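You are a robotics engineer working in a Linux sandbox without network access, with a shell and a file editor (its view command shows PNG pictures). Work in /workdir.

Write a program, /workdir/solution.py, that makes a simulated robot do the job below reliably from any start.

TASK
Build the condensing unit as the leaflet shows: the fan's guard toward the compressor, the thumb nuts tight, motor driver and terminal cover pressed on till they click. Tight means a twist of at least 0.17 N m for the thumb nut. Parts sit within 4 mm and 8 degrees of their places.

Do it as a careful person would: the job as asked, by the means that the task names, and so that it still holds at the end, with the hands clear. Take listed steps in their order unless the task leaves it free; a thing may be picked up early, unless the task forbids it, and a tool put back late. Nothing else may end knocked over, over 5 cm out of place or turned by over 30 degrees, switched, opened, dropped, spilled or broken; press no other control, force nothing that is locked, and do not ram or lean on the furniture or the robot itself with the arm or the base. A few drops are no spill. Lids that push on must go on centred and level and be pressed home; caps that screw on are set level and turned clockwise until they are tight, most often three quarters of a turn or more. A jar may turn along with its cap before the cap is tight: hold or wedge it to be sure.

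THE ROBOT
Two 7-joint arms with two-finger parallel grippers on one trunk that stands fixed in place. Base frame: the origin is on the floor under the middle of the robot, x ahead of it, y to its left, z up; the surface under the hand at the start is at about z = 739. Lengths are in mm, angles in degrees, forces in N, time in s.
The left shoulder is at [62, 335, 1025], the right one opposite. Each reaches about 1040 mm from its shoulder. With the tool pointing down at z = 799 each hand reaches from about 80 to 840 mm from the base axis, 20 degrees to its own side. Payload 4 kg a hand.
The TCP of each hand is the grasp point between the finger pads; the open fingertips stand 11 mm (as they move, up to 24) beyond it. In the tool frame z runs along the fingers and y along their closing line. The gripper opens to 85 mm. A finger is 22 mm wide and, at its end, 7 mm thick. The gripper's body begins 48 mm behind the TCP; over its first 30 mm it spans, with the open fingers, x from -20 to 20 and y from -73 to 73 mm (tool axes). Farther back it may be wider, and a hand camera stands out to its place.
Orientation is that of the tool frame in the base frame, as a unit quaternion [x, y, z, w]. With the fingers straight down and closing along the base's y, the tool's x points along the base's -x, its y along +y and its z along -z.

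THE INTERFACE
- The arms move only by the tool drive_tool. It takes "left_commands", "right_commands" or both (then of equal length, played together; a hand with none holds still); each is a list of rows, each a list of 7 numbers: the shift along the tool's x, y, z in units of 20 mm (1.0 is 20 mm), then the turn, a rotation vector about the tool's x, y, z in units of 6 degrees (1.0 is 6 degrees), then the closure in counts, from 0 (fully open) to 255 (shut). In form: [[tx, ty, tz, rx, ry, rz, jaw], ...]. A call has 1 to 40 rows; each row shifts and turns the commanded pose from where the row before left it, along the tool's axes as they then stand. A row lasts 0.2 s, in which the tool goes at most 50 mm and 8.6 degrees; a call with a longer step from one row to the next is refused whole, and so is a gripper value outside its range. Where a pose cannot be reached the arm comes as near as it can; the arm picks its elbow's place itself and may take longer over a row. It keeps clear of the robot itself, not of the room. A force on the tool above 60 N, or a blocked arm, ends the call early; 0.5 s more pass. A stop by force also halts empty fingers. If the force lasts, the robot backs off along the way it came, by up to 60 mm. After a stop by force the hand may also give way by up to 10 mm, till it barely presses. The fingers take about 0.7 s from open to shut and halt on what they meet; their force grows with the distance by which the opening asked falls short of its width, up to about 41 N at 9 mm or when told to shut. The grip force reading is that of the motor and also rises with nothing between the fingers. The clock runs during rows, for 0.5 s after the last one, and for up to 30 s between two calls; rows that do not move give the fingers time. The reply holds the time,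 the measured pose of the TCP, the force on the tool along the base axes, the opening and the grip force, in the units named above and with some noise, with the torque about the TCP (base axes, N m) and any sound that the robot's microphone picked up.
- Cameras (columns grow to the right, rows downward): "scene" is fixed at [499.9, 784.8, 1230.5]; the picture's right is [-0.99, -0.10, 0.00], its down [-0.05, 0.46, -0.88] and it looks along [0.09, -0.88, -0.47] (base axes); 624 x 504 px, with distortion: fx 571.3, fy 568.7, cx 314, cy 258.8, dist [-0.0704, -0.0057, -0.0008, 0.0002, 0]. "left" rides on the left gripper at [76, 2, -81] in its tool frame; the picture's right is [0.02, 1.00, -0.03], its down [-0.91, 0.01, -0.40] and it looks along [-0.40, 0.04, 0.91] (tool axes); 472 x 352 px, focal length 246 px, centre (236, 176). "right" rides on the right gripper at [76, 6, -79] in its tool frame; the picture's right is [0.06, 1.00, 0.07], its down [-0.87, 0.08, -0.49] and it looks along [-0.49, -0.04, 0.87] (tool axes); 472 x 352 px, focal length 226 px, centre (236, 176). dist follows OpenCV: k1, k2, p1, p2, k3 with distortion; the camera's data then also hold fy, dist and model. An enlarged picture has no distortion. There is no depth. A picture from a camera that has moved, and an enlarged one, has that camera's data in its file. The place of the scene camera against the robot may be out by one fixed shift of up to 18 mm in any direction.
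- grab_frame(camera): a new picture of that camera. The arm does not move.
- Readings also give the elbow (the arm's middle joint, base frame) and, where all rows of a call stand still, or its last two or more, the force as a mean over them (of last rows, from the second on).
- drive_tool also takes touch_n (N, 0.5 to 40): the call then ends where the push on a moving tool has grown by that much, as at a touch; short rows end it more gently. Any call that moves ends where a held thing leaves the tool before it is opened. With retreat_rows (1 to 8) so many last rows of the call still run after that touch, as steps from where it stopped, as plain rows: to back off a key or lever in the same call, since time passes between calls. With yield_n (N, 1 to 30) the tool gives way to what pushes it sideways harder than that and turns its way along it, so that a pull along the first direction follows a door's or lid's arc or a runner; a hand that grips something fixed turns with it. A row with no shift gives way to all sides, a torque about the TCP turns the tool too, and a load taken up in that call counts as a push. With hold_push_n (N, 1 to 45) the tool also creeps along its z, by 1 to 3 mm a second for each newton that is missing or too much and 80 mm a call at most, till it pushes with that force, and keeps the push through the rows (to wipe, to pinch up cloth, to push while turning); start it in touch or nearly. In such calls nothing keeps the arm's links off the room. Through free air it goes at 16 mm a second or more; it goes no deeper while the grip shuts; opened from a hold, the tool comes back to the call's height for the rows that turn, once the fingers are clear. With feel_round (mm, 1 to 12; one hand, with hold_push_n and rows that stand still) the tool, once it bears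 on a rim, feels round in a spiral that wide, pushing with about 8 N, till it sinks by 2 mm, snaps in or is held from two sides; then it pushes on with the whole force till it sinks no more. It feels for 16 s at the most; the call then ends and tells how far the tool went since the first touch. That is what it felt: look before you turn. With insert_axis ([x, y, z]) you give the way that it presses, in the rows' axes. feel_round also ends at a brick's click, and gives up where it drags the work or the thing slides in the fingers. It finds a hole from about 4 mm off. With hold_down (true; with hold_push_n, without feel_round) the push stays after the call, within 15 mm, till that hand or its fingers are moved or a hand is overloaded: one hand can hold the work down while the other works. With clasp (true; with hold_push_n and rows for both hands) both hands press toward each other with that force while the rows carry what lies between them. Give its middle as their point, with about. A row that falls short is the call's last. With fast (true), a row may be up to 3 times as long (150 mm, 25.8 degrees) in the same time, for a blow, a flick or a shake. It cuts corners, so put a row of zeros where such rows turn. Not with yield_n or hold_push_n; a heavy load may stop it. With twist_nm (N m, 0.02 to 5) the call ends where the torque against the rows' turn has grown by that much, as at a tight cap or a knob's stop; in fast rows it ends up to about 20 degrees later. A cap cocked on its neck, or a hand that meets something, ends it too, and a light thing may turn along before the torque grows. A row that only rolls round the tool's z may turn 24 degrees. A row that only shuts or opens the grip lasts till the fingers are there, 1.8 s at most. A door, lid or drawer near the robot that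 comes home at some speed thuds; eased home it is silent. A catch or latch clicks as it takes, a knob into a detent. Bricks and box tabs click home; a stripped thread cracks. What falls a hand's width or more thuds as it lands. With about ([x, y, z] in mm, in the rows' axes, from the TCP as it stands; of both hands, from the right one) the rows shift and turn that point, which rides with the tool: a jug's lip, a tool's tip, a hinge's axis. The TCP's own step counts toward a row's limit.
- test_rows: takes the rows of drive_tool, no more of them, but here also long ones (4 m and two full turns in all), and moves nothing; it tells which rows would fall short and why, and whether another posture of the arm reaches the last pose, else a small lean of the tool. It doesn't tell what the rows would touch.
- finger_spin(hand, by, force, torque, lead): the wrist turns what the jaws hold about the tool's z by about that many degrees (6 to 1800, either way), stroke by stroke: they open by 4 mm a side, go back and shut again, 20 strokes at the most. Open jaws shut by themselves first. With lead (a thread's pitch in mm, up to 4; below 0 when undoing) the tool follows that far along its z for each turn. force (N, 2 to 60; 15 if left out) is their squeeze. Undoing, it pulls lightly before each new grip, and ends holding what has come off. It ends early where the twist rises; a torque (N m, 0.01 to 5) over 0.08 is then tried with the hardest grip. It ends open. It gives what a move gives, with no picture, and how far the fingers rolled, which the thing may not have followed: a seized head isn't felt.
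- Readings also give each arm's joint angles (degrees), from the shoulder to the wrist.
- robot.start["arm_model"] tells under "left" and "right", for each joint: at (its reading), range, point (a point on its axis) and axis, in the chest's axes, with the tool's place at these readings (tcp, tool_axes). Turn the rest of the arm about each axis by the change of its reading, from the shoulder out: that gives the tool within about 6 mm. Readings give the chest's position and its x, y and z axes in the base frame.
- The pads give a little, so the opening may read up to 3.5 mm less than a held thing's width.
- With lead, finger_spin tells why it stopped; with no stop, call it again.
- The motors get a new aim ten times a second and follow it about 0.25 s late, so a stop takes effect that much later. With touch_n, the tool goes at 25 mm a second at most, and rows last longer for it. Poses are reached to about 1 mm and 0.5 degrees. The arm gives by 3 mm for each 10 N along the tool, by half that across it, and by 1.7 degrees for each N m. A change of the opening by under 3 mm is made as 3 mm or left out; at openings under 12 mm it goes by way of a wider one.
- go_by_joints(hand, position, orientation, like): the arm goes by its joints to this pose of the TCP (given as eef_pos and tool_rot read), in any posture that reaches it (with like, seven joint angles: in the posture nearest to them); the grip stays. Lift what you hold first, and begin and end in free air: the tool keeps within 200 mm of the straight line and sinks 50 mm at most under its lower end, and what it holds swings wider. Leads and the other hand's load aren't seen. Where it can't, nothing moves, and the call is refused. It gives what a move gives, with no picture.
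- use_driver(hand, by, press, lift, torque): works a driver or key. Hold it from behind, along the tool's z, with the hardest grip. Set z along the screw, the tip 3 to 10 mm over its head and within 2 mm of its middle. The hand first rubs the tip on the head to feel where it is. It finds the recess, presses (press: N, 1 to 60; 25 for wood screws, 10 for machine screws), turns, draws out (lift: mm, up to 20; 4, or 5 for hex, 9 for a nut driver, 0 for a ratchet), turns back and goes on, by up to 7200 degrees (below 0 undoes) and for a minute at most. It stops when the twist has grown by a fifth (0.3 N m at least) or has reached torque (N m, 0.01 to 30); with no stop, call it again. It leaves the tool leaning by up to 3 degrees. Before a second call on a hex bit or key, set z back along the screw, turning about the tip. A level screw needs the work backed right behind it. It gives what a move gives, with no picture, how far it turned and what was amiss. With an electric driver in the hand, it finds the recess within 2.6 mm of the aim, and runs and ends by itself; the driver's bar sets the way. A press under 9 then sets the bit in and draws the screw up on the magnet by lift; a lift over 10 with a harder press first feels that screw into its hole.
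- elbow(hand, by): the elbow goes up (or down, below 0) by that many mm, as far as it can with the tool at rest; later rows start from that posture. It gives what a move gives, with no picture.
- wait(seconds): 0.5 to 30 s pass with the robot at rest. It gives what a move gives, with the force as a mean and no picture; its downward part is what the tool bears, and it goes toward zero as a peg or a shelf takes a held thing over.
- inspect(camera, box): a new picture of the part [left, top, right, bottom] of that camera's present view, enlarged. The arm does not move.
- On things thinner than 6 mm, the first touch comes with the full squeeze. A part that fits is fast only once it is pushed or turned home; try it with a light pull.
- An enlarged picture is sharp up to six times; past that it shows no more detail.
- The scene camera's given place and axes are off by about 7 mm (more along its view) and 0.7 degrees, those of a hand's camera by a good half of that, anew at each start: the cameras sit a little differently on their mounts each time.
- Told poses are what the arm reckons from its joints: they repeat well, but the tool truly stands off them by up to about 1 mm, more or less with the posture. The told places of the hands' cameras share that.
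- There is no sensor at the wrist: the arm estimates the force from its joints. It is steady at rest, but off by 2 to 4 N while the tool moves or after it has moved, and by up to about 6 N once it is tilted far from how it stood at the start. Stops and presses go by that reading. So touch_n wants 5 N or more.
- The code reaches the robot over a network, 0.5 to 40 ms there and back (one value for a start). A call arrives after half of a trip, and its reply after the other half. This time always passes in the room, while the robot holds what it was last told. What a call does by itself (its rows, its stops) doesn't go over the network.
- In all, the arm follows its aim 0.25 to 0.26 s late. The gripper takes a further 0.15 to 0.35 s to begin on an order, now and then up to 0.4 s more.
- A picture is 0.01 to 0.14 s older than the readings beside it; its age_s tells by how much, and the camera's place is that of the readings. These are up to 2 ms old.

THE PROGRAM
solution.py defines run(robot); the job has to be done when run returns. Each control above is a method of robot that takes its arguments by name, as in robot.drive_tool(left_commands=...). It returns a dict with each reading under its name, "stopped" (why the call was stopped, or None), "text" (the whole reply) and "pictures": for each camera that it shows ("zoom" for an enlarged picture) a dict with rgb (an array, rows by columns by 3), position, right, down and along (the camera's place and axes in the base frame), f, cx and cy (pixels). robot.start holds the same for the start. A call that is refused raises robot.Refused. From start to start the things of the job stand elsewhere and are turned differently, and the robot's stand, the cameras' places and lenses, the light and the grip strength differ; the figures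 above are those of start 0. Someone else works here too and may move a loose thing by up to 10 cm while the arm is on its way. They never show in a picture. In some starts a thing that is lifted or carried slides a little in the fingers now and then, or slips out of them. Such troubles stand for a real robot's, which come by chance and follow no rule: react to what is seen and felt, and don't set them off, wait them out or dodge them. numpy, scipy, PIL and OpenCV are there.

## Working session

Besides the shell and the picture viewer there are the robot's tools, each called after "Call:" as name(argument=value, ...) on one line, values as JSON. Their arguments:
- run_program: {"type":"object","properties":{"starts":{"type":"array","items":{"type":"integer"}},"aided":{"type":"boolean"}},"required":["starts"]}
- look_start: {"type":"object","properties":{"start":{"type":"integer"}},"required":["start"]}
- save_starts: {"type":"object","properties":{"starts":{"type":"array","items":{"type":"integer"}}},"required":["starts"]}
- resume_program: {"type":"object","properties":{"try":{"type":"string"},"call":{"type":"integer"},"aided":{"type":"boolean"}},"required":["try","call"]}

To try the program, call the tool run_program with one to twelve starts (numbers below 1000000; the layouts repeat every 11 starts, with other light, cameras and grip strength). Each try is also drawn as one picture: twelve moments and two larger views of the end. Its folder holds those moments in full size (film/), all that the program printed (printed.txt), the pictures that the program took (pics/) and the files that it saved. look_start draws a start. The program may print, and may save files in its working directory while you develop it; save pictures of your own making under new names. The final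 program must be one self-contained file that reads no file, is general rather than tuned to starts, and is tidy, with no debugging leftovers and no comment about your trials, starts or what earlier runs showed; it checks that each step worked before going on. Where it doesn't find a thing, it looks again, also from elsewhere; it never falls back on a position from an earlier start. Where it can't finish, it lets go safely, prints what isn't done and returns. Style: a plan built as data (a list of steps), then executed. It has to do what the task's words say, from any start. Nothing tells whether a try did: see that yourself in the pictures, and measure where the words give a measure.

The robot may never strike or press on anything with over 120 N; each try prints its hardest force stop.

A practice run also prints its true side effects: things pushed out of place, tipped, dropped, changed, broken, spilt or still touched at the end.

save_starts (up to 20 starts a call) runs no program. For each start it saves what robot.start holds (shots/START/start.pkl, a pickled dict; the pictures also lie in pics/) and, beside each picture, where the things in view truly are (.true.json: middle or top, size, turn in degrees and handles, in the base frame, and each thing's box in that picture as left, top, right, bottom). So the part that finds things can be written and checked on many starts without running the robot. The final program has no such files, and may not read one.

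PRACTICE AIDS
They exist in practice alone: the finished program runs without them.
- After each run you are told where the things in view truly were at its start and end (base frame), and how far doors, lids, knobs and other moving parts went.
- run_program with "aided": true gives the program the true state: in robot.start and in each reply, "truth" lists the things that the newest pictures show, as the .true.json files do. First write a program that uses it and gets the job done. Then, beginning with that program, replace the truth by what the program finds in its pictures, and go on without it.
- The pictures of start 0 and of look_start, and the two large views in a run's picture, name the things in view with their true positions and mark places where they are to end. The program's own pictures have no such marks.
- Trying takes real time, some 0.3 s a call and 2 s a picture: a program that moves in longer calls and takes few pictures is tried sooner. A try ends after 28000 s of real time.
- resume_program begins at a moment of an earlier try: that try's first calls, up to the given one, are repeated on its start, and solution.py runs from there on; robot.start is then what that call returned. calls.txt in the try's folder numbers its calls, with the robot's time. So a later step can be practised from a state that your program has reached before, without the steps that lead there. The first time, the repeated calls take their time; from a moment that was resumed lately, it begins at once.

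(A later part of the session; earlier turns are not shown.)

```bash
cd /workdir && cat src/50_bench.py
```

```text
# ---------------------------------------------------------------- what stands on the bench

PROOF = 0.55    # the share of a thing's edges that has to show


@dataclass(eq=False)
class Thing:
    kind: Kind
    frame: np.ndarray       # with the scale
    seat: object = None     # where it sits in the unit
    fast: bool = False      # clicked home or screwed tight
    fallen: bool = False    # it left the fingers unseen

    @property
    def at(self):
        return self.frame[:3, 3]

    @property
    def middle(self):
        return carry(self.frame, self.kind.mesh.middle)

    @property
    def points(self):
        return carry(self.frame, self.kind.points)

    @property
    def corners(self):
        return carry(self.frame, self.kind.mesh.corners)


class Bench:
    """Where everything is, and how the arms get about among it."""

    def __init__(self, robot):
        self.arms = [Arm(robot, name) for name in ("left", "right")]
        self.level, self.scale = 739.0, None
        self.things = []
        self.ground = []    # places where things have stood

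    def add(self, kind, frame):
        self.things.append(Thing(kind, frame))
        self.ground.append(self.things[-1].middle[:2])
        return self.things[-1]

    def all(self, kind):
        return [thing for thing in self.things if thing.kind is kind]

    def first(self, kind):
        if not self.all(kind):
            raise Trouble(f"the {kind.name} was not found")
        return self.all(kind)[0]

    def solids(self, *but):
        return [(thing.kind.mesh, thing.frame) for thing in self.things if thing not in but]

    def obstacles(self, *but):
        return np.concatenate([[(0, 0, self.level)]] + [thing.points for thing in self.things if thing not in but])

    def free_spots(self, thing, stance):
        """Places on the bench with room for a thing in that stance and for the fingers, the handiest first."""
        pan = self.first(PAN)
        hull = cv2.convexHull(np.array([*self.ground, *pan.corners[:, :2] * 0.8 + pan.at[:2] * 0.2], np.float32))
        spots = np.array([(x, y, self.level) for x in range(300, 1000, 20) for y in range(-1000, 1000, 20)
                          if cv2.pointPolygonTest(hull, (x, y), True) > 15])
        radius = np.linalg.norm(carry(stance, thing.kind.points)[:, :2], axis=1).max()
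        room = cKDTree(self.obstacles(thing)[:, :2]).query(spots[:, :2])[0] - radius
        near, onward, *out = (np.linalg.norm((spots - place)[:, :2], axis=1)
                              for place in (thing.middle, pan.at, *[arm.shoulder for arm in self.arms]))
        costs = near + onward / 2 + 3 * np.maximum(np.min(out, 0) - 600, 0) + 5 * np.maximum(60 - room, 0)
        chosen = []
        for k in np.argsort(costs):
            if room[k] > 25 and all(norm(spots[k] - spot) > 50 for spot in chosen):
                chosen.append(spots[k])
        return chosen

    def shift(self, thing, frame):
        """Notes a thing's new frame; the pan takes along what is built on it."""
        change = frame @ inv(thing.frame)
        for other in self.things:
            if other is thing or (other.seat and thing.kind is PAN):
                other.frame = change @ other.frame

    def skyline(self, arm):
        """A function that tells how high a tool frame has to be for the hand and its load to clear everything."""
        def cells(points):
            return tuple(np.clip(points[:, :2] // 10 + 150, 0, 299).astype(int).T)

        def height(tool):
            placed = carry(tool, body)
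            return tool[2, 3] + (tops[cells(placed)] - placed[:, 2]).max() + (20 if arm.load else 45)

        obstacles, tops = self.obstacles(arm.load), np.full((300, 300), self.level)
        np.maximum.at(tops, cells(obstacles), obstacles[:, 2])
        tops = cv2.dilate(tops, cv2.getStructuringElement(cv2.MORPH_ELLIPSE, (7, 7)))
        body = hand_points(round(max(arm.gap, arm.opening)))
        if arm.load:
            body = np.r_[body, carry(arm.hold, arm.load.kind.points)]
        return height

    def route(self, arm, goal):
        """Tool frames up, and then across and down to the goal. A load is carried no higher than it has to be."""
        def at(tool, z):
            return arm.within_reach(raised(tool, z - tool[2, 3]))

        height, ends = self.skyline(arm), (arm.tool, goal)
        across = arm.swing(*ends)
        needs = np.array([max(tool[2, 3], height(tool), height(at(tool, height(tool)))) for tool in across])
        steps = np.abs(np.subtract.outer(*[np.arange(len(across))] * 2))
        heights = (needs - (25 if arm.load else 6) * np.maximum(steps - 1, 0)).max(1)
        up, down = ([at(tool, z) for z in np.linspace(tool[2, 3], top, 4)] for tool, top in zip(ends, heights[[0, -1]]))
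        return up[1:], [*map(at, across[1:], heights[1:]), *down[2:0:-1], goal]

    def travel(self, arm, goal):
        for other in self.arms:
            if other is not arm and not other.load:
                self.park(other)
        self.follow(arm, goal)

    def park(self, arm):
        if norm(arm.tool[:3, 3] - arm.home[:3, 3]) > 20:
            self.follow(arm, arm.home)
            if arm.wound:
                arm.unwind()

    def follow(self, arm, goal):
        up, onward = self.route(arm, goal)
        for tools in [up, onward] if arm.load and arm.load.kind.weight else [up + onward]:
            through = arm.move(*tools, pace=30 if arm.load else 45, rest=2)
            if through and norm(arm.tool[:3, 3] - tools[-1][:3, 3]) > 4:
                dev("short", untwist(inv(tools[-1]) @ arm.tool))  # DEV
                through = arm.move(tools[-1], rest=2) and arm.tool[2, 3] > tools[-1][2, 3] - 10
            if not through:
                raise Trouble(f"the {arm.name} arm was stopped on its way")

    def nearer_arm(self, place):
        return min(self.arms, key=lambda arm: norm(arm.shoulder - place))

    def overlook(self, place, height=300.0, slack=130.0, lean=0.0):
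        """Brings the nearer arm's camera over a place, unless it is there already; gives that arm."""
        arm = self.nearer_arm(place)
        goal, arm.opening = arm.within_reach(arm.vantage(np.r_[place[:2], self.level], height, lean)), WIDE
        if apart(arm.tool, goal) > slack:
            self.travel(arm, goal)
        return arm

    def sight(self, arm, thing, radius=7.0, turn=2.0):
        """Measures a resting thing near where it was; tells whether it is there."""
        views, others = [arm.look(thing.corners, radius + 2)], self.solids(thing)
        share, frame = locate(thing.kind, [thing.frame], views, others, radius, turn)
        dev("sight", thing.kind.name, frame[:3, 3], heading(frame[:, 0]), "moved", untwist(inv(rigid(thing.frame)) @ rigid(frame)), "support", share)  # DEV
        snap(thing.kind.name, views, [(thing.kind.mesh, frame)], others, thing.frame)  # DEV
        if share > PROOF:
            self.shift(thing, frame)
        return share > PROOF

    def sight_load(self, arm):
        """Measures how a thing lies in the fingers, in which it may have slid; tells whether it is there."""
        thing = arm.load
        mesh, others = thing.kind.mesh, self.solids(thing)
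        views, roll = [arm.look(thing.corners, 5)], 0.5
        if thing.kind.slender:
            peg = max(thing.kind.pegs, key=lambda peg: carry(arm.hold, peg)[0])
            views, roll = views + [arm.look(carry(thing.frame, [peg, peg + mesh.high * UP]), 15)], 2
        pivot = arm.tool @ pose((0, 0, fingertip(arm.gap) - 8))
        frame = fit(mesh, thing.frame, views, others, (2, 0.5, 0.15, roll, 1.5, 1.5, 0), pivot=pivot)
        share = support(mesh, frame, views, others)
        drops, swings, rounds = (5, 0, 6) if share > 0.75 else (25, 90, 40)
        slides = [raised(thing.frame, -drop) for drop in np.arange(0, drops, 1.5)]
        slides += [pivot @ pose(pitch=swing) @ inv(pivot) @ thing.frame for swing in range(-swings, swings, 3)]
        slid = roam(mesh, slides, views, others, (3, 0.4, 2, 4, 3, 2), rounds, pivot)
        dev("in hand", thing.kind.name, untwist(inv(pivot) @ frame @ inv(thing.frame) @ pivot), "support", share, "slid" if slid[0] > share + 0.06 else "", untwist(inv(pivot) @ slid[1] @ inv(thing.frame) @ pivot), slid[0])  # DEV
        if slid[0] > share + 0.06:
            share, frame = slid
        snap("held " + thing.kind.name, views, [(mesh, frame)], others, thing.frame)  # DEV
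        if share > PROOF:
            thing.frame = frame
            arm.take(thing)
        return share > PROOF
```

```bash
cd /workdir && cat src/70_skills.py
```

```text
# ---------------------------------------------------------------- taking and letting go

def withdraw(arm):
    """Lets go and draws the hand back to where it sees what it held."""
    arm.load = None
    arm.set_opening(max(arm.opening, arm.gap + 10))
    arm.move(backed(arm.tool, 25), lookout(arm.tool, 25), pace=15, rest=2)


def reach_for(bench, thing, grip):
    """Brings the open hand over a thing, and measures it from there."""
    grip.arm.opening = WIDE
    dev("grip", thing.kind.name, grip.note)  # DEV
    bench.travel(grip.arm, lookout(thing.frame @ grip.take, 20))
    if not bench.sight(grip.arm, thing):
        raise Trouble(f"the {thing.kind.name} is not where it was")


def grasp(bench, thing, grip):
    """Goes down round a thing and shuts the fingers on it."""
    reach_for(bench, thing, grip)
    arm, tool, width = grip.arm, thing.frame @ grip.take, grip.handle.width * bench.scale
    arm.opening = grip.opening
    arm.move(backed(tool, 25), rest=2)
    if any(arm.move(tool, touch_n=8) or norm(arm.tool[:3, 3] - tool[:3, 3]) < 2 for _ in range(2)):
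        arm.set_opening(width - grip.handle.squeeze)
        dev("gripped", arm.gap - width, arm.reply[arm.name + "_finger_force"], untwist(inv(tool) @ arm.tool), arm.force)  # DEV
        if abs(arm.gap - width) < 4.5 and arm.grips:
            return
    withdraw(arm)
    raise Trouble(f"the fingers did not get hold of the {thing.kind.name}")


def check_load(bench, arm):
    if not (arm.grips and bench.sight_load(arm)):
        raise Trouble(f"the {arm.load.kind.name} has slipped")


def pick(bench, thing, grip):
    grasp(bench, thing, grip)
    arm, clear = grip.arm, thing.at[2] + 20
    arm.take(thing)
    arm.move(raised(arm.tool, grip.handle.lift), pace=10, rest=2)
    for _ in range(5 if thing.kind.weight else 0):
        if thing.at[2] < clear and not arm.reply["stopped"]:    # too heavy this far out
            dev("heavy", thing.at[2] - clear + 20)  # DEV
            arm.move(pose(25 * unit((arm.shoulder - thing.at) * (1, 1, 0))) @ arm.tool, pace=10, rest=2)
    check_load(bench, arm)


def lower(arm, aim):
    """Goes down to the aim, or until the load is stopped; gives how far it stays above the aim."""
    for force, past in ((7, 2), (10, 3)):
        if arm.tool[2, 3] - aim[2, 3] > 1.5 and arm.grips:
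            arm.move(raised(aim, -past), pace=4, touch_n=force)
            dev("  down", (arm.reply["stopped"] or "")[:60], arm.tool[:3, 3] - aim[:3, 3], arm.force)  # DEV
    return arm.tool[2, 3] - aim[2, 3]


def lay(arm, frame):
    """Lowers the load to a frame on the bench that it is over, and lets go."""
    aim = raised(frame @ inv(arm.hold), -1)
    arm.move(raised(aim, arm.tool[2, 3] - aim[2, 3]), pace=20)
    lower(arm, aim)
    thing = arm.load
    withdraw(arm)
    thing.frame = frame


# ---------------------------------------------------------------- parts that lie badly

def anywhere(frame):
    return True


def any_grip(bench, thing, frame):
    """A function that gives the best grip by any handle from this frame to another."""
    return Grips(bench, thing, frame, range(len(thing.kind.handles))).best


def plan_move(bench, thing, grip_for, aims, count=6):
    """A grip that brings a part to a free spot, and its frame there; or None.

    Each aim is a way to rest, and a test that the frame has to pass.
    """
    for rest, suits in aims:
        stance = thing.kind.stance(bench.scale, *rest)
        for spot in bench.free_spots(thing, stance)[:count]:
            frames = [pose(spot, yaw) @ stance for yaw in np.arange(0, thing.kind.period_in(stance) or 1, 30)]
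            moves = [(grip, frame) for grip, frame in zip(map(grip_for, frames), frames) if grip]
            for grip, frame in sorted(moves, key=lambda move: move[0].cost):
                if suits(frame):
                    return grip, frame @ grip.turn
    return None


def move_part(bench, thing, aims, count=6):
    """Moves a part to a free spot, for the first of the aims that can be met."""
    t0 = time.time()  # DEV
    move = plan_move(bench, thing, any_grip(bench, thing, thing.frame), aims, count)
    dev("plan move", time.time() - t0, move and (move[1][:3, 3], round(tilt_of(move[1]))))  # DEV
    if not move:
        raise Trouble(f"the hands can't move the {thing.kind.name} as it lies")
    grip, frame = move
    pick(bench, thing, grip)
    if norm(untwist(grip.arm.hold @ grip.take)[3:]) > 8:    # it has swung in the fingers
        _, frame = plan_move(bench, thing, partial(keep_grip, bench, grip.arm), aims, count) or (None, None)
    if frame is None:
        raise Trouble(f"the {thing.kind.name} hangs badly in the fingers")
    bench.travel(grip.arm, raised(frame @ inv(grip.arm.hold), 25))
    check_load(bench, grip.arm)
    lay(grip.arm, frame)
    if not bench.sight(grip.arm, thing):
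        raise Trouble(f"the {thing.kind.name} did not stay where it was set down")


def free_hands(bench):
    """Sets down what a hand still holds: on a free spot, or else right where it is."""
    for arm in bench.arms:
        thing = arm.load
        if thing:
            arm.rest()
            aims = [(rest, anywhere) for rest in (*thing.kind.rests, UPRIGHT)]
            move = arm.grips and plan_move(bench, thing, partial(keep_grip, bench, arm), aims)
            with suppress(Trouble):
                if move:
                    bench.travel(arm, raised(move[1] @ inv(arm.hold), 35))
                    lay(arm, move[1])
            if arm.load and arm.grips:
                lay(arm, raised(thing.frame, bench.level - thing.kind.bottom(thing.frame)))
            arm.load, thing.fallen = None, True


def plan_hand_over(bench, thing, start, seat):
    """The grips with which one hand takes a part up and the other to its seat, and the frame between; or None."""
    plans = []
    for (giver, taker), yaw in itertools.product(itertools.permutations(bench.arms), (0, -25, 25)):
        meeting = sized(pose((560, 0, bench.level + MEETING), yaw, roll=45 * giver.side), bench.scale)
        taking = Grips(bench, thing, meeting, arms=[taker]).best(seat.frame(bench), seat.entry)
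        if taking:
            tool = meeting @ taking.take
            hand = [carry(stage, hand_points(gap, 10))
                    for stage, gap in ((tool, 40), (lookout(tool, 20), 85), (lookout(tool, 70), 85))]
            giving = Grips(bench, thing, start, [1], [giver]).best(meeting, -10, hand)
            plans += [(giving, taking, meeting)] if giving else []
    return min(plans, key=lambda plan: plan[0].cost + plan[1].cost, default=None)


def hand_over(bench, thing, giving, taking, meeting):
    giver, taker = giving.arm, taking.arm
    pick(bench, thing, giving)
    bench.travel(giver, meeting @ giving.turn @ inv(giver.hold))
    check_load(bench, giver)
    thing.frame = thing.frame @ inv(giving.turn)
    giver.take(thing)
    bench.travel(taker, backed(thing.frame @ taking.take, 200))
    grasp(bench, thing, taking)
    taker.take(thing)
    giver.load = None
    giver.set_opening(giver.gap + 12)
    giver.move(backed(giver.tool, 25), backed(giver.tool, 200), pace=20)
    check_load(bench, taker)


def fetch(bench, thing, seat):
    """Gets a part into a hand that can seat it, first moving it or standing it up if need be; gives the grip."""
    def direct(frame):
        upright = min(tilt_of(frame @ turn) for turn in kind.turns) < (20 if stands else 50)
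        return upright and Grips(bench, thing, frame).best(seat.frame(bench), seat.entry)

    def onward(frame):
        if stands:
            return plan_move(bench, thing, any_grip(bench, thing, frame), [(UPRIGHT, direct)], 2)
        return plan_hand_over(bench, thing, frame, seat)

    kind, stands = thing.kind, UPRIGHT in thing.kind.rests
    aims = [(rest, direct if rest == UPRIGHT else onward) for rest in kind.rests if rest != UPSIDE_DOWN]
    for _ in range(4):
        if grip := direct(thing.frame):
            pick(bench, thing, grip)
            return grip
        if plan := not stands and onward(thing.frame):
            hand_over(bench, thing, *plan)
            return plan[1]
        move_part(bench, thing, aims + [(rest, anywhere) for rest in kind.rests])
    raise Trouble(f"the {kind.name} does not come to hand")


# ---------------------------------------------------------------- seating

# How far beside the measured place a part is tried, if it does not go in.
FEELING = (0, 0), (0, 0), (1.3, 0), (-1.3, 0), (0, 1.3), (0, -1.3), (1.8, 1.8), (-1.8, -1.8), (1.8, -1.8), (-1.8, 1.8)


@dataclass(eq=False)
class Seat:
    """A part's place in the unit."""
    kind: Kind
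    entry: float    # how far the part goes into it
    points: list    # for each of the part's pegs: the kind of part that bears it, and where

    def frame(self, bench):
        """The frame that brings the part's pegs to the points, as they were last seen."""
        points = np.array([carry(bench.first(host).frame, point) for host, point in self.points])
        pegs = np.array(self.kind.pegs, float)
        here, there = ((p - p.mean(0)) @ (1, 1j, 0) for p in (pegs, points))
        yaw = np.degrees(np.angle(np.vdot(here, there)))
        return sized(pose(points.mean(0), yaw), bench.scale) @ pose(-pegs.mean(0))

    def holds(self, bench, thing):
        marks = [*self.kind.pegs, self.kind.mesh.high * UP]
        wanted = carry(self.frame(bench), marks)
        return any(np.abs(carry(thing.frame @ turn, marks) - wanted).max() < 3.5 for turn in self.kind.turns)

    def part(self, bench):
        return next((thing for thing in bench.things if thing.seat is self), None)


def ease(arm, *tools):
    """A short move with a load."""
    if not (arm.move(*tools, pace=20, rest=2) and arm.grips):
        raise Trouble(f"the {arm.load.kind.name} has slipped or met something")


def put(bench, grip, seat):
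    """Carries the load over its seat, measures both once more, lowers it by touch and lets go."""
    arm, thing, entry = grip.arm, grip.arm.load, seat.entry * bench.scale

    def goal(rise=0.0):
        return raised(seat.frame(bench) @ grip.turn @ inv(arm.hold), rise)

    bench.travel(arm, lookout(goal(), entry + 8))
    for aside in FEELING:
        check_load(bench, arm)
        for kind, point in dict(seat.points).items():
            host = bench.first(kind)
            if kind is not PAN:
                ease(arm, arm.clear_view(lookout(goal(), entry + 8), carry(host.frame, point) + entry * UP))
            if not bench.sight(arm, host):
                raise Trouble(f"the {kind.name} is not where it was")
        if thing.kind.slender:
            ease(arm, goal(entry + 12))
            check_load(bench, arm)
        aim = pose((*aside, 0)) @ goal()
        ease(arm, raised(aim, entry + 8))
        if lower(arm, aim) < min(entry / 2, 3) and arm.grips:
            withdraw(arm)
            thing.frame = seat.frame(bench)
            return
        ease(arm, goal(entry + 8), lookout(goal(), entry + 8))
    raise Trouble(f"the {thing.kind.name} does not go into its seat")


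def install(bench, seat):
    """Takes a loose part and sets it in the seat."""
    loose, place = [thing for thing in bench.all(seat.kind) if not thing.seat], seat.frame(bench)[:3, 3]
    if not loose:
        raise Trouble(f"no {seat.kind.name} was found")
    thing = min(loose, key=lambda thing: norm(thing.at - place))
    if not (seat.kind is NUT and seat.holds(bench, thing)):     # a nut that is on its stud may have caught the thread
        grip = fetch(bench, thing, seat)
        grip.arm.clicked = False
        put(bench, grip, seat)
        thing.fast = grip.arm.clicked and seat.kind in (DRIVER, COVER)
        if not (thing.fast or bench.sight(grip.arm, thing) and seat.holds(bench, thing)):
            raise Trouble(f"the {seat.kind.name} is not in its seat")
    thing.seat = seat


def press_home(bench, seat):
    """Presses on a seated part with the shut fingertips until it clicks."""
    thing = seat.part(bench)
    grip = Grips(bench, thing, thing.frame).best(thing.frame, 25)
    if not grip:
        raise Trouble(f"the {seat.kind.name} is out of reach")
    reach_for(bench, thing, grip)
    arm = grip.arm
    arm.set_opening(0)
    tips = carry(arm.tool, pads_mesh(0).quads.reshape(-1, 3))
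    tip = tips[tips[:, 2] < tips[:, 2].min() + 0.5].mean(0)
    touch = pose(carry(thing.frame, seat.kind.mesh.high * UP) - tip) @ arm.tool
    arm.move(raised(touch, 12), raised(touch, 4), pace=15)
    arm.clicked = False
    for preload, force in ((0, 25), (0, 40), (6, 40)):
        if preload:
            arm.move(raised(touch, -preload), pace=3)
        arm.move(raised(touch, -50), pace=3, touch_n=force)
        dev("  press", force, arm.clicked, (arm.reply["stopped"] or "")[:60], arm.tool[:3, 3] - touch[:3, 3], arm.force)  # DEV
        arm.move(raised(touch, 4), pace=5)
        if arm.clicked:
            break
    arm.move(raised(touch, 25), pace=15)
    thing.fast = arm.clicked
    if not thing.fast:
        raise Trouble(f"the {seat.kind.name} did not click")


# ---------------------------------------------------------------- the thumb nuts

PAN_SPREAD = 125    # how far from its middle the pan's friction acts
BOUT = 240          # how far a nut is turned between two looks at it


def longest_run(holds, good):
    """The longest unbroken row of good holds."""
    numbers = np.flatnonzero(good)
    return holds[max(np.split(numbers, np.flatnonzero(np.diff(numbers) > 1) + 1), key=len)]


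@lru_cache(maxsize=None)
def free_stroke(x, y, scale):
    """Tool frames on the nut at x, y of the pan, a degree apart, in which the hand keeps clear of the compressor."""
    body = carry(COMPRESSOR_SEAT, COMPRESSOR.points) - (x, y, 32)
    body, handle = body[body[:, 2] > 8] * scale, NUT.handles[0]
    bearings = heading((x, y) - COMPRESSOR_SEAT[:2, 3]) - np.arange(-40, 41)
    holds = np.array([raised(grip_on(handle, scale, bearing, 0), 2) for bearing in bearings])
    return longest_run(holds, [hand_clearance(hold, handle.width * scale + 8, body) > 3.5 for hold in holds])[:71]


def best_stroke(bench, pan, stud, spare=0.0):
    """The arm that can roll farthest round a stud, and its tool frames on a nut at the origin."""
    holds, place = pose(yaw=heading(pan[:, 0])) @ free_stroke(*stud, bench.scale), carry(pan, (*stud, 35))
    strokes = []
    for arm in sorted(bench.arms, key=lambda arm: norm(arm.shoulder - place)):
        tools = pose(place + spare * unit((place - arm.shoulder) * (1, 1, 0))) @ holds
        strokes.append((arm, longest_run(holds, np.isfinite(arm.strain(tools)))))
    return max(strokes, key=lambda stroke: len(stroke[1]))


def can_turn_nuts(bench, pan, angle, spare):
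    """Whether each stud's free stroke, or that angle of it, can be made with so much reach to spare."""
    return all(len(best_stroke(bench, pan, stud, spare)[1]) >= min(len(free_stroke(*stud, bench.scale)), angle)
               for stud in STUDS)


def swept(points, way, margin):
    """Whether the pan comes near the points in any of these frames."""
    return any((np.abs(carry(inv(frame), points[::4])[:, :2]) < PAN.mesh.high[:2] + margin).all(1).any()
               for frame in way)


def trail(frame, hitch, move):
    """The frames that the pan goes through when it is drawn by one of its points, round which it can swing."""
    way = [frame]
    for step in [np.divide(move, 6)] * 6:
        lever = carry(way[-1], hitch) - way[-1][:3, 3]
        swing = np.degrees(np.cross(lever, step)[2] / (lever @ lever + PAN_SPREAD ** 2))
        way.append(pose(step) @ turned(way[-1], swing, hitch))
    return way[1:]


def plan_slide(bench, pan):
    """The least slide that brings the studs within reach: by which mount and how far, and the parts in its way."""
    moves = sorted(((x, y, 0) for x in range(-200, 101, 10) for y in range(-195, 196, 15)), key=norm)
    loose = [thing for thing in bench.things if thing is not pan and not thing.seat]
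    least, best = np.inf, None
    for move, mount in itertools.product(moves, bench.all(MOUNT)):
        way = trail(pan.frame, carry(inv(pan.frame), mount.at), move)
        if norm(move) < least and can_turn_nuts(bench, way[-1], 40, 12):
            hit = [thing for thing in loose if swept(thing.points, way, 8)]
            cost = norm(move) + sum(100 if thing.kind in (*SMALL, DRIVER, FAN) else np.inf for thing in hit)
            if cost < least:
                least, best = cost, (mount, move, hit)
                note = move, np.round(carry(inv(pan.frame), mount.at)), heading(way[-1][:, 0]) - heading(pan.frame[:, 0]), [thing.kind.name for thing in hit]  # DEV
    if not best:
        raise Trouble("there is no room to draw the pan within reach")
    dev("draw near", note)  # DEV
    return best


def draw_near(bench):
    """Slides the pan over the bench by a mount, so that a hand can stand upright over each stud."""
    pan = bench.first(PAN)
    mount, move, hit = plan_slide(bench, pan)
    hitch = carry(inv(pan.frame), mount.at)
    for thing in hit:
        def clear(frame, points=thing.kind.points):
            return not swept(carry(frame, points), trail(pan.frame, hitch, move), 30)
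        move_part(bench, thing, [(UPRIGHT, clear)], 30)
    arm = bench.nearer_arm(mount.at + move)
    grip = Grips(bench, mount, mount.frame, arms=[arm]).best(mount.frame)
    if not grip:
        raise Trouble("the base pan is out of reach")
    grasp(bench, mount, grip)
    start = arm.tool
    arm.move(pose(move) @ start, pace=6)
    bench.shift(pan, trail(pan.frame, hitch, (arm.tool - start)[:3, 3] * (1, 1, 0))[-1])
    dev("  dragged", arm.reply["stopped"], arm.force)  # DEV
    withdraw(arm)
    if not bench.sight(bench.overlook(pan.at), pan, 30, 25):
        raise Trouble("the base pan did not follow the hand")


def sight_nut(bench, arm, nut, holds):
    """Measures a nut on its stud, with the open hand round it in each of the holds."""
    views = []
    for hold in holds:
        if not arm.move(pose(nut.at) @ hold, pace=10, rest=2):
            raise Trouble("the hand was stopped at the thumb nut")
        views.append(arm.look(nut.corners, 4))
    frames = [raised(nut.frame, rise) for rise in (2, 0, -2)]
    share, frame = roam(NUT.mesh, frames, views, bench.solids(nut), (2, 2, 2, 0, 0, 0), 3)
    snap("turn", views, [(NUT.mesh, frame)], bench.solids(nut), nut.frame)  # DEV
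    dev("  nut", frame[:3, 3] - nut.at, share, truly(bench, frame))  # DEV
    if share < PROOF:
        raise Trouble("the thumb nut is not seen on its stud")
    nut.frame = frame


def turn_nut(arm, width, angle):
    """A bout of clockwise strokes with the hardest grip; tells whether they all ran through."""
    third = np.r_[0, 0, 0, 0, 0, angle / 3]
    arm.opening = width - 12
    rows = [arm.row(), *[arm.row(third)] * 3]
    arm.opening = width + 8
    rows += [arm.row(), *[arm.row(-third)] * 3]
    return arm.drive((rows * int(np.ceil(BOUT / angle)))[:-3], twist_nm=1.2)


def tighten(bench, seat):
    """Turns a nut down stroke by stroke, until it is on its foot and the hardest grip only slips round it."""
    nut, pan = seat.part(bench), bench.first(PAN)
    foot = carry(pan.frame @ COMPRESSOR_SEAT, (0, 0, 4))[2]
    arm, holds = best_stroke(bench, pan.frame, seat.points[0][1][:2])
    if len(holds) < 10:
        raise Trouble("the thumb nut is out of reach")
    width = NUT.handles[0].width * bench.scale
    arm.opening = width + 8
    bench.travel(arm, pose(nut.at + 30 * UP) @ holds[-1])
    if not bench.sight(arm, nut):
        raise Trouble("the thumb nut is not on its stud")
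    heights = []
    while len(heights) < 30 and len(holds) > 9:
        sight_nut(bench, arm, nut, holds[[-1, 0]])
        heights.append(nut.at[2] - foot)
        dev("  tighten", arm.name, len(holds) - 1, heights[-1])  # DEV
        if len(heights) > 4 and heights[-5] - 1 < heights[-1] < 1.5:
            nut.fast = True
            arm.move(raised(arm.tool, 30), pace=15)
            return
        arm.move(pose(nut.at) @ holds[0])
        if not turn_nut(arm, width, len(holds) - 1):    # the hand met something, so it goes on with shorter strokes
            heights.pop()
            holds = holds[1:-len(holds) // 4]
            arm.rest()
    raise Trouble("the thumb nut does not come tight")
```

```bash
cd /workdir && cat src/80_plan.py src/60_grips.py src/00_head.py src/01_dev.py
```

```text
# ---------------------------------------------------------------- the plan

def is_measured(bench):
    return bench.scale is not None


def is_within_reach(bench):
    if not is_measured(bench) or sum(nut.fast for nut in bench.all(NUT)) == len(STUDS):
        return is_measured(bench)
    return can_turn_nuts(bench, bench.first(PAN).frame, 30, 3)


def is_seated(bench, seat):
    return seat.part(bench) is not None


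def is_fast(bench, seat):
    return is_seated(bench, seat) and seat.part(bench).fast


def on(host, *points):
    return [(host, point) for point in points]


MOUNT_SEATS = [Seat(MOUNT, 31, on(PAN, (*stud, 12))) for stud in STUDS]
COMPRESSOR_PLACE = Seat(COMPRESSOR, 15, on(PAN, *[(*stud, 28) for stud in STUDS]))
NUT_SEATS = [Seat(NUT, 4, on(PAN, (*stud, 39.5))) for stud in STUDS]
DRIVER_SEAT = Seat(DRIVER, 8, on(PAN, (77, -76, 12), (147, -76, 12)))
COVER_SEAT = Seat(COVER, 9, on(COMPRESSOR, (11, -6, 83)))
FAN_SEAT = Seat(FAN, 18, on(PAN, (-75, -26, 12), (-75, 66, 12)))
RECEIVER_SEAT = Seat(RECEIVER, 20, on(PAN, (-22, -68, 12)))
CONDENSER_SEAT = Seat(CONDENSER, 20, on(PAN, (-109, -40, 12), (-109, 80, 12)))
LIQUID_SEAT = Seat(LIQUID_PIPE, 10, on(CONDENSER, (0, -60, 120)) + on(RECEIVER, (0, 0, 120)))
DISCHARGE_SEAT = Seat(DISCHARGE_PIPE, 10, on(CONDENSER, (0, 60, 120)) + on(COMPRESSOR, (-16, 8, 104)))

# Each step: its name, what does it, what tells that it is done, and the seat that these two are given.
PLAN = [
    ("find the base pan and the parts", prepare, is_measured),
    *[(f"set mount {k}", install, is_seated, seat) for k, seat in enumerate(MOUNT_SEATS, 1)],
    ("bring the studs within reach", draw_near, is_within_reach),
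    ("set the compressor", install, is_seated, COMPRESSOR_PLACE),
    *[(f"set thumb nut {k}", install, is_seated, seat) for k, seat in enumerate(NUT_SEATS, 1)],
    *[(f"tighten thumb nut {k}", tighten, is_fast, seat) for k, seat in enumerate(NUT_SEATS, 1)],
    ("set the motor driver", install, is_seated, DRIVER_SEAT),
    ("press the motor driver home", press_home, is_fast, DRIVER_SEAT),
    ("set the terminal cover", install, is_seated, COVER_SEAT),
    ("press the terminal cover home", press_home, is_fast, COVER_SEAT),
    ("set the fan", install, is_seated, FAN_SEAT),
    ("set the receiver", install, is_seated, RECEIVER_SEAT),
    ("set the condenser", install, is_seated, CONDENSER_SEAT),
    ("set the liquid pipe", install, is_seated, LIQUID_SEAT),
    ("set the discharge pipe", install, is_seated, DISCHARGE_SEAT),
]
ATTEMPTS = 7


def open_steps(bench):
    return [(name, action, arguments) for name, action, done, *arguments in PLAN if not done(bench, *arguments)]


def recover(bench):
    """After a trouble: frees the hands, and looks how things stand where it happened."""
    place = max(bench.arms, key=lambda arm: norm(arm.tool - arm.home)).tool[:3, 3]
    free_hands(bench)
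    if is_measured(bench):
        take_stock(bench, place)
    for arm in bench.arms:
        if arm.wound:
            bench.park(arm)


def run(robot):
    robot = Spy(robot)  # DEV
    bench, attempts = Bench(robot), Counter()
    resume(bench)  # DEV
    while (steps := open_steps(bench)) and attempts[steps[0][0]] < ATTEMPTS:
        name, action, arguments = steps[0]
        attempts[name] += 1
        checkpoint(bench, name)  # DEV
        try:
            action(bench, *arguments)
        except (Trouble, robot.Refused) as trouble:
            print(f"Trouble with '{name}': {trouble}.")
            dev("TROUBLE", trouble); checkpoint(bench, "trouble")  # DEV
            with suppress(Trouble, robot.Refused):
                recover(bench)
    for arm in sorted(bench.arms, key=lambda arm: -norm(arm.tool - arm.home)):
        with suppress(Trouble, robot.Refused):
            bench.park(arm)
    print("Not done: " + "; ".join(name for name, *_ in steps) + "." if steps else "The condensing unit is built.")


# ---------------------------------------------------------------- choosing a grip

MEETING = 220   # the height over the bench at which one hand gives a part to the other
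# How much wider than a part the fingers open, how far off the pads' middle they take it, and what that costs.
MANNERS = (16, 0, 0), (7, 0, 15), (7, 7, 20), (7, -7, 20)


@dataclass
class Grip:
    cost: float
    arm: Arm
    turn: np.ndarray            # how the thing will be turned against the frame that it is brought to
    take: np.ndarray = None     # the tool's frame on the thing
    handle: Handle = None
    opening: float = WIDE       # of the fingers, as they go round it


def grip_on(handle, scale, bearing, tilt, lean=0.0):
    """The tool's frame on a part that stands at the origin."""
    slant = np.radians(abs(wrap(tilt, 90)))
    beyond = (handle.depth * scale - 6.1 * np.sin(slant) - 4.9 * (1 - np.cos(slant))) / np.cos(slant)
    tool = pointing(np.multiply(handle.at, scale), bearing, tilt, lean)
    return backed(tool, fingertip(handle.width * scale) - min(beyond, 22))


@lru_cache(maxsize=None)
def holds_on(kind, number, scale, offset):
    """All the tool frames on one of a part's handles in which only the pads touch the part, at its nominal size."""
    handle = kind.handles[number]
    holds = [grip_on(handle, scale, *way) @ pose((offset, 0, 0))
             for way in itertools.product(handle.bearings, range(0, 360, 6), handle.leans)]
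    holds = [hold for hold in holds if hand_clearance(hold, handle.width * scale + 8, kind.points * scale) > 1]
    return sized(pose(), 1 / scale) @ np.reshape(holds, (-1, 4, 4))


def lookout(tool, rise):
    """Where the hand waits and looks before it goes down to the tool frame."""
    return backed(raised(tool, rise), 45)


class Access:
    """How well an arm gets at a thing in some frame, with each hold and each turn that leaves it looking the same."""

    def __init__(self, bench, arm, thing, frame, holds, gap, rise, beside=()):
        kind, self.arm, self.holds, self.gap, self.rise = thing.kind, arm, holds, gap, rise
        bottom, points = kind.bottom(frame), np.concatenate([bench.obstacles(thing), *beside])
        near = np.linalg.norm(points[:, :2] - frame[:2, 3], axis=1) < 400
        self.points = points[near & (points[:, 2] > min(bottom + 1.5, bench.level + 40))]
        self.tools = frame @ kind.turns @ holds[:, None]
        tools, body = self.tools.reshape(-1, 4, 4), hand_points(round(gap))
        heights = tools[:, 2, :3] @ body.T + tools[:, 2, 3:] - min(bottom, bench.level + 16)
        clear = (heights > np.where(body[:, 2] > -30, 1, 8)).all(1) & (tools[:, 2, 2] < -0.25)
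        tools, weight = tools[clear], kind.weight * bench.scale ** 3
        costs = np.full(len(clear), np.inf)
        costs[clear] = np.maximum(arm.strain(tools, weight), arm.strain(raised(tools, rise), weight))
        if bottom < bench.level + MEETING - 30:
            costs[clear] += 3.6 * np.arccos(np.minimum(-tools[:, 2, 2], 1)) + 2.5 * np.abs(tools[:, 2, 1])
        self.costs = costs.reshape(self.tools.shape[:2])
        self.least, self.turns = self.costs.min(1), {}

    def best_turn(self, hold):
        """For one of the holds: the least cost, now with the things round it, and that turn."""
        if hold not in self.turns:
            best = np.inf, 0
            for turn in np.argsort(self.costs[hold]):
                cost, tool = self.costs[hold, turn], self.tools[hold, turn]
                if cost < best[0] and hand_clearance(tool, self.gap, self.points) > 1.5:
                    stages = tool, backed(tool, 25), raised(tool, self.rise), lookout(tool, self.rise)
                    room = min(hand_clearance(stage, self.gap, self.points) for stage in stages)
                    best = min(best, (cost + (max(14 - room, 0) / 4) ** 2 if room > 1.5 else np.inf, turn))
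            self.least[hold], self.turns[hold] = best
        return self.least[hold], self.turns[hold]


class Grips:
    """The ways to take a thing that is in some frame."""

    def __init__(self, bench, thing, frame, handles=(0,), arms=None):
        self.bench, self.thing, self.ways = bench, thing, []
        self.start = frame  # DEV
        for (play, offset, fee), number, arm in itertools.product(MANNERS, handles, arms or bench.arms):
            handle, holds = thing.kind.handles[number], holds_on(thing.kind, number, bench.scale, offset)
            gap = min(handle.width * bench.scale + play, WIDE)
            self.ways.append((fee + number, handle, Access(bench, arm, thing, frame, holds, gap, handle.lift)))

    def best(self, end, entry=10, beside=()):
        """The grip that suits best to bring it to a frame, clear of the further sets of points beside that; or None."""
        best, least = None, np.inf
        for fee, handle, here in self.ways:
            holds = np.flatnonzero(here.least + fee < least)
            if len(holds):
                there = Access(self.bench, here.arm, self.thing, end, here.holds[holds],
                               handle.width * self.bench.scale + 8, entry + 10, beside)
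                for bound, k in sorted(zip(here.least[holds] + there.least + fee, itertools.count())):
                    if bound < least and here.best_turn(holds[k])[0] < least:
                        (taking, first), (putting, second) = here.best_turn(holds[k]), there.best_turn(k)
                        if taking + putting + fee < least:
                            least, (first, second) = taking + putting + fee, self.thing.kind.turns[[first, second]]
                            best = Grip(least, here.arm, second @ inv(first), first @ there.holds[k], handle, here.gap)
                            best.note = (here.arm.name, fee, *[round(180 - tilt_of(t)) * (1 if t[2, 0] > -.01 else -1) for t in (self.start @ best.take, end @ second @ there.holds[k])], round(float((end @ second @ there.holds[k])[2, 1]), 1), round(float(taking), 1), round(float(putting), 1))  # DEV
        return best


def keep_grip(bench, arm, end):
    """The grip that an arm has on its load, if that can bring it to a frame; or None."""
    cost, turn = Access(bench, arm, arm.load, end, inv(arm.hold)[None], arm.gap + 8, 20).best_turn(0)
    return Grip(cost, arm, arm.load.kind.turns[turn]) if np.isfinite(cost) else None
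"""Builds the condensing unit of the leaflet with two arms and their hand cameras.

Every part has a mesh, which is fitted to the edges in enlarged pictures: on the bench, in the hand and in its seat.
PLAN lists the steps; each one is checked by sight, touch or sound before the next begins.
Lengths are in mm and angles in degrees. Meshes and seats are drawn at one nominal size and scaled to what is seen.
"""
import itertools
import re
from collections import Counter
from contextlib import suppress
from dataclasses import dataclass
from functools import lru_cache, partial
from operator import itemgetter

import cv2
import numpy as np
from scipy.spatial import cKDTree
from scipy.spatial.transform import Rotation

UP = np.array([0.0, 0.0, 1.0])


class Trouble(Exception):
    """A step did not go as it should."""
import pickle, os, time  # DEV
np.set_printoptions(precision=2, suppress=True, linewidth=200)  # DEV
COUNT = [0, 0]  # DEV
def dev(*a): print(f"[{COUNT[1]}]", *[round(float(x), 2) if isinstance(x, (float, np.floating)) else x for x in a], flush=True, file=open('dev.txt', 'a') if os.path.exists('log.txt') else None)  # DEV
def snap(tag, views, items, others=(), seed=None):  # DEV
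    if not os.path.exists('printed.txt'): return  # DEV
    os.makedirs('snaps', exist_ok=True); ims = []; COUNT[0] += 1  # DEV
    for v in views:  # DEV
        im = np.clip(255 * (v.rgb[:, :, ::-1] / 255) ** .8, 0, 255).astype(np.uint8).copy()  # DEV
        for mesh, T in items:  # DEV
            loc, n, rim = v.trace(mesh, T, others, 3)  # DEV
            for p, r in zip(np.rint(v.project(carry(T, loc))).astype(int), rim): im[p[1], p[0]] = (255, 0, 255) if r else (0, 220, 0)  # DEV
        cv2.putText(im, f'{COUNT[0]} [{COUNT[1]}] {tag}', (5, 15), 0, .5, (0, 0, 255), 1); ims.append(im)  # DEV
    cv2.imwrite(f'snaps/{COUNT[0]:03d}_{COUNT[1]}_{tag.replace(" ", "_")}.png', np.hstack(ims))  # DEV
    names = {id(k.mesh): n for n, k in globals().items() if isinstance(k, Kind)}  # DEV
    pickle.dump(dict(views=[pack(v) for v in views], items=[(names.get(id(m)), T) for m, T in items], others=[(names.get(id(m)), T) for m, T in others], seed=seed), open(f'snaps/{COUNT[0]:03d}.pkl', 'wb'))  # DEV
class Spy:  # DEV
    def __init__(s, robot): s.robot = robot; s.start = robot.start; s.Refused = robot.Refused; s.log = open('log.txt', 'w'); s.truth = robot.start.get('truth')  # DEV
    def __getattr__(s, name):  # DEV
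        def call(**k):  # DEV
            r = getattr(s.robot, name)(**k); COUNT[1] += 1; s.truth = r.get('truth')  # DEV
            if s.truth: pickle.dump((COUNT[1], name, s.truth), open('truth.pkl', 'ab'))  # DEV
            a = k.get('hand') or k.get('camera') or ('left' if 'left_commands' in k else 'right')  # DEV
            extra = [l for l in r['text'].split('\n') if not l.startswith(('left_', 'right_', 'chest', 't:', 'left joints', 'right joints'))]  # DEV
            print(COUNT[1], name, {x: (len(y) if x.endswith('commands') else y) for x, y in k.items()}, *[r.get(x) for x in ('t', a + '_eef_pos', a + '_ft_force', a + '_wrist_torque', a + '_finger_gap', a + '_finger_force', a + '_joint angles') if x in r], extra if name != 'inspect' else '', file=s.log, flush=True)  # DEV
            return r  # DEV
        return call  # DEV
def pack(v): return dict(frame=v.frame, f=v.f, centre=v.centre, png=cv2.imencode('.png', v.rgb.astype(np.uint8))[1], tool=v.covers[0][1], gap=v.gap)  # DEV
STATE = None; T0 = time.time()  # DEV
def seats(): return [s[3] for s in PLAN if len(s) > 3]  # DEV
def checkpoint(bench, name):  # DEV
    dev('==', name, round(time.time() - T0)); names = {id(k): n for n, k in globals().items() if isinstance(k, Kind)}  # DEV
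    os.makedirs('states', exist_ok=True); pickle.dump((name, bench.level, bench.scale, bench.ground, [(names[id(t.kind)], t.frame, t.seat and seats().index(t.seat), t.fast, t.fallen) for t in bench.things], [(a.correction, a.opening, a.load and bench.things.index(a.load), a.hold) for a in bench.arms]), open(f'states/{COUNT[1]}.pkl', 'wb'))  # DEV
def resume(bench):  # DEV
    if STATE is None: return  # DEV
    name, bench.level, bench.scale, bench.ground, things, arms = STATE  # DEV
    bench.things = [Thing(globals()[n], f, None if s is None else seats()[s], *rest) for n, f, s, *rest in things]  # DEV
    for a, (c, o, l, h) in zip(bench.arms, arms): a.correction, a.opening, a.load, a.hold = c, o, None if l is None else bench.things[l], h  # DEV
    if name == 'trouble' and hasattr(a.robot, 'Refused'): recover(bench)  # DEV
def truly(bench, frame):  # DEV
    t = min(getattr(bench.arms[0].robot, 'truth', None) or [dict(centre=(0, 0, 0))], key=lambda t: norm(t.get('centre', (0, 0, 0)) - carry(frame, (0, 0, 8))))  # DEV
    return [t.get(k) for k in ('centre', 'yaw', 'tilt')]  # DEV
```

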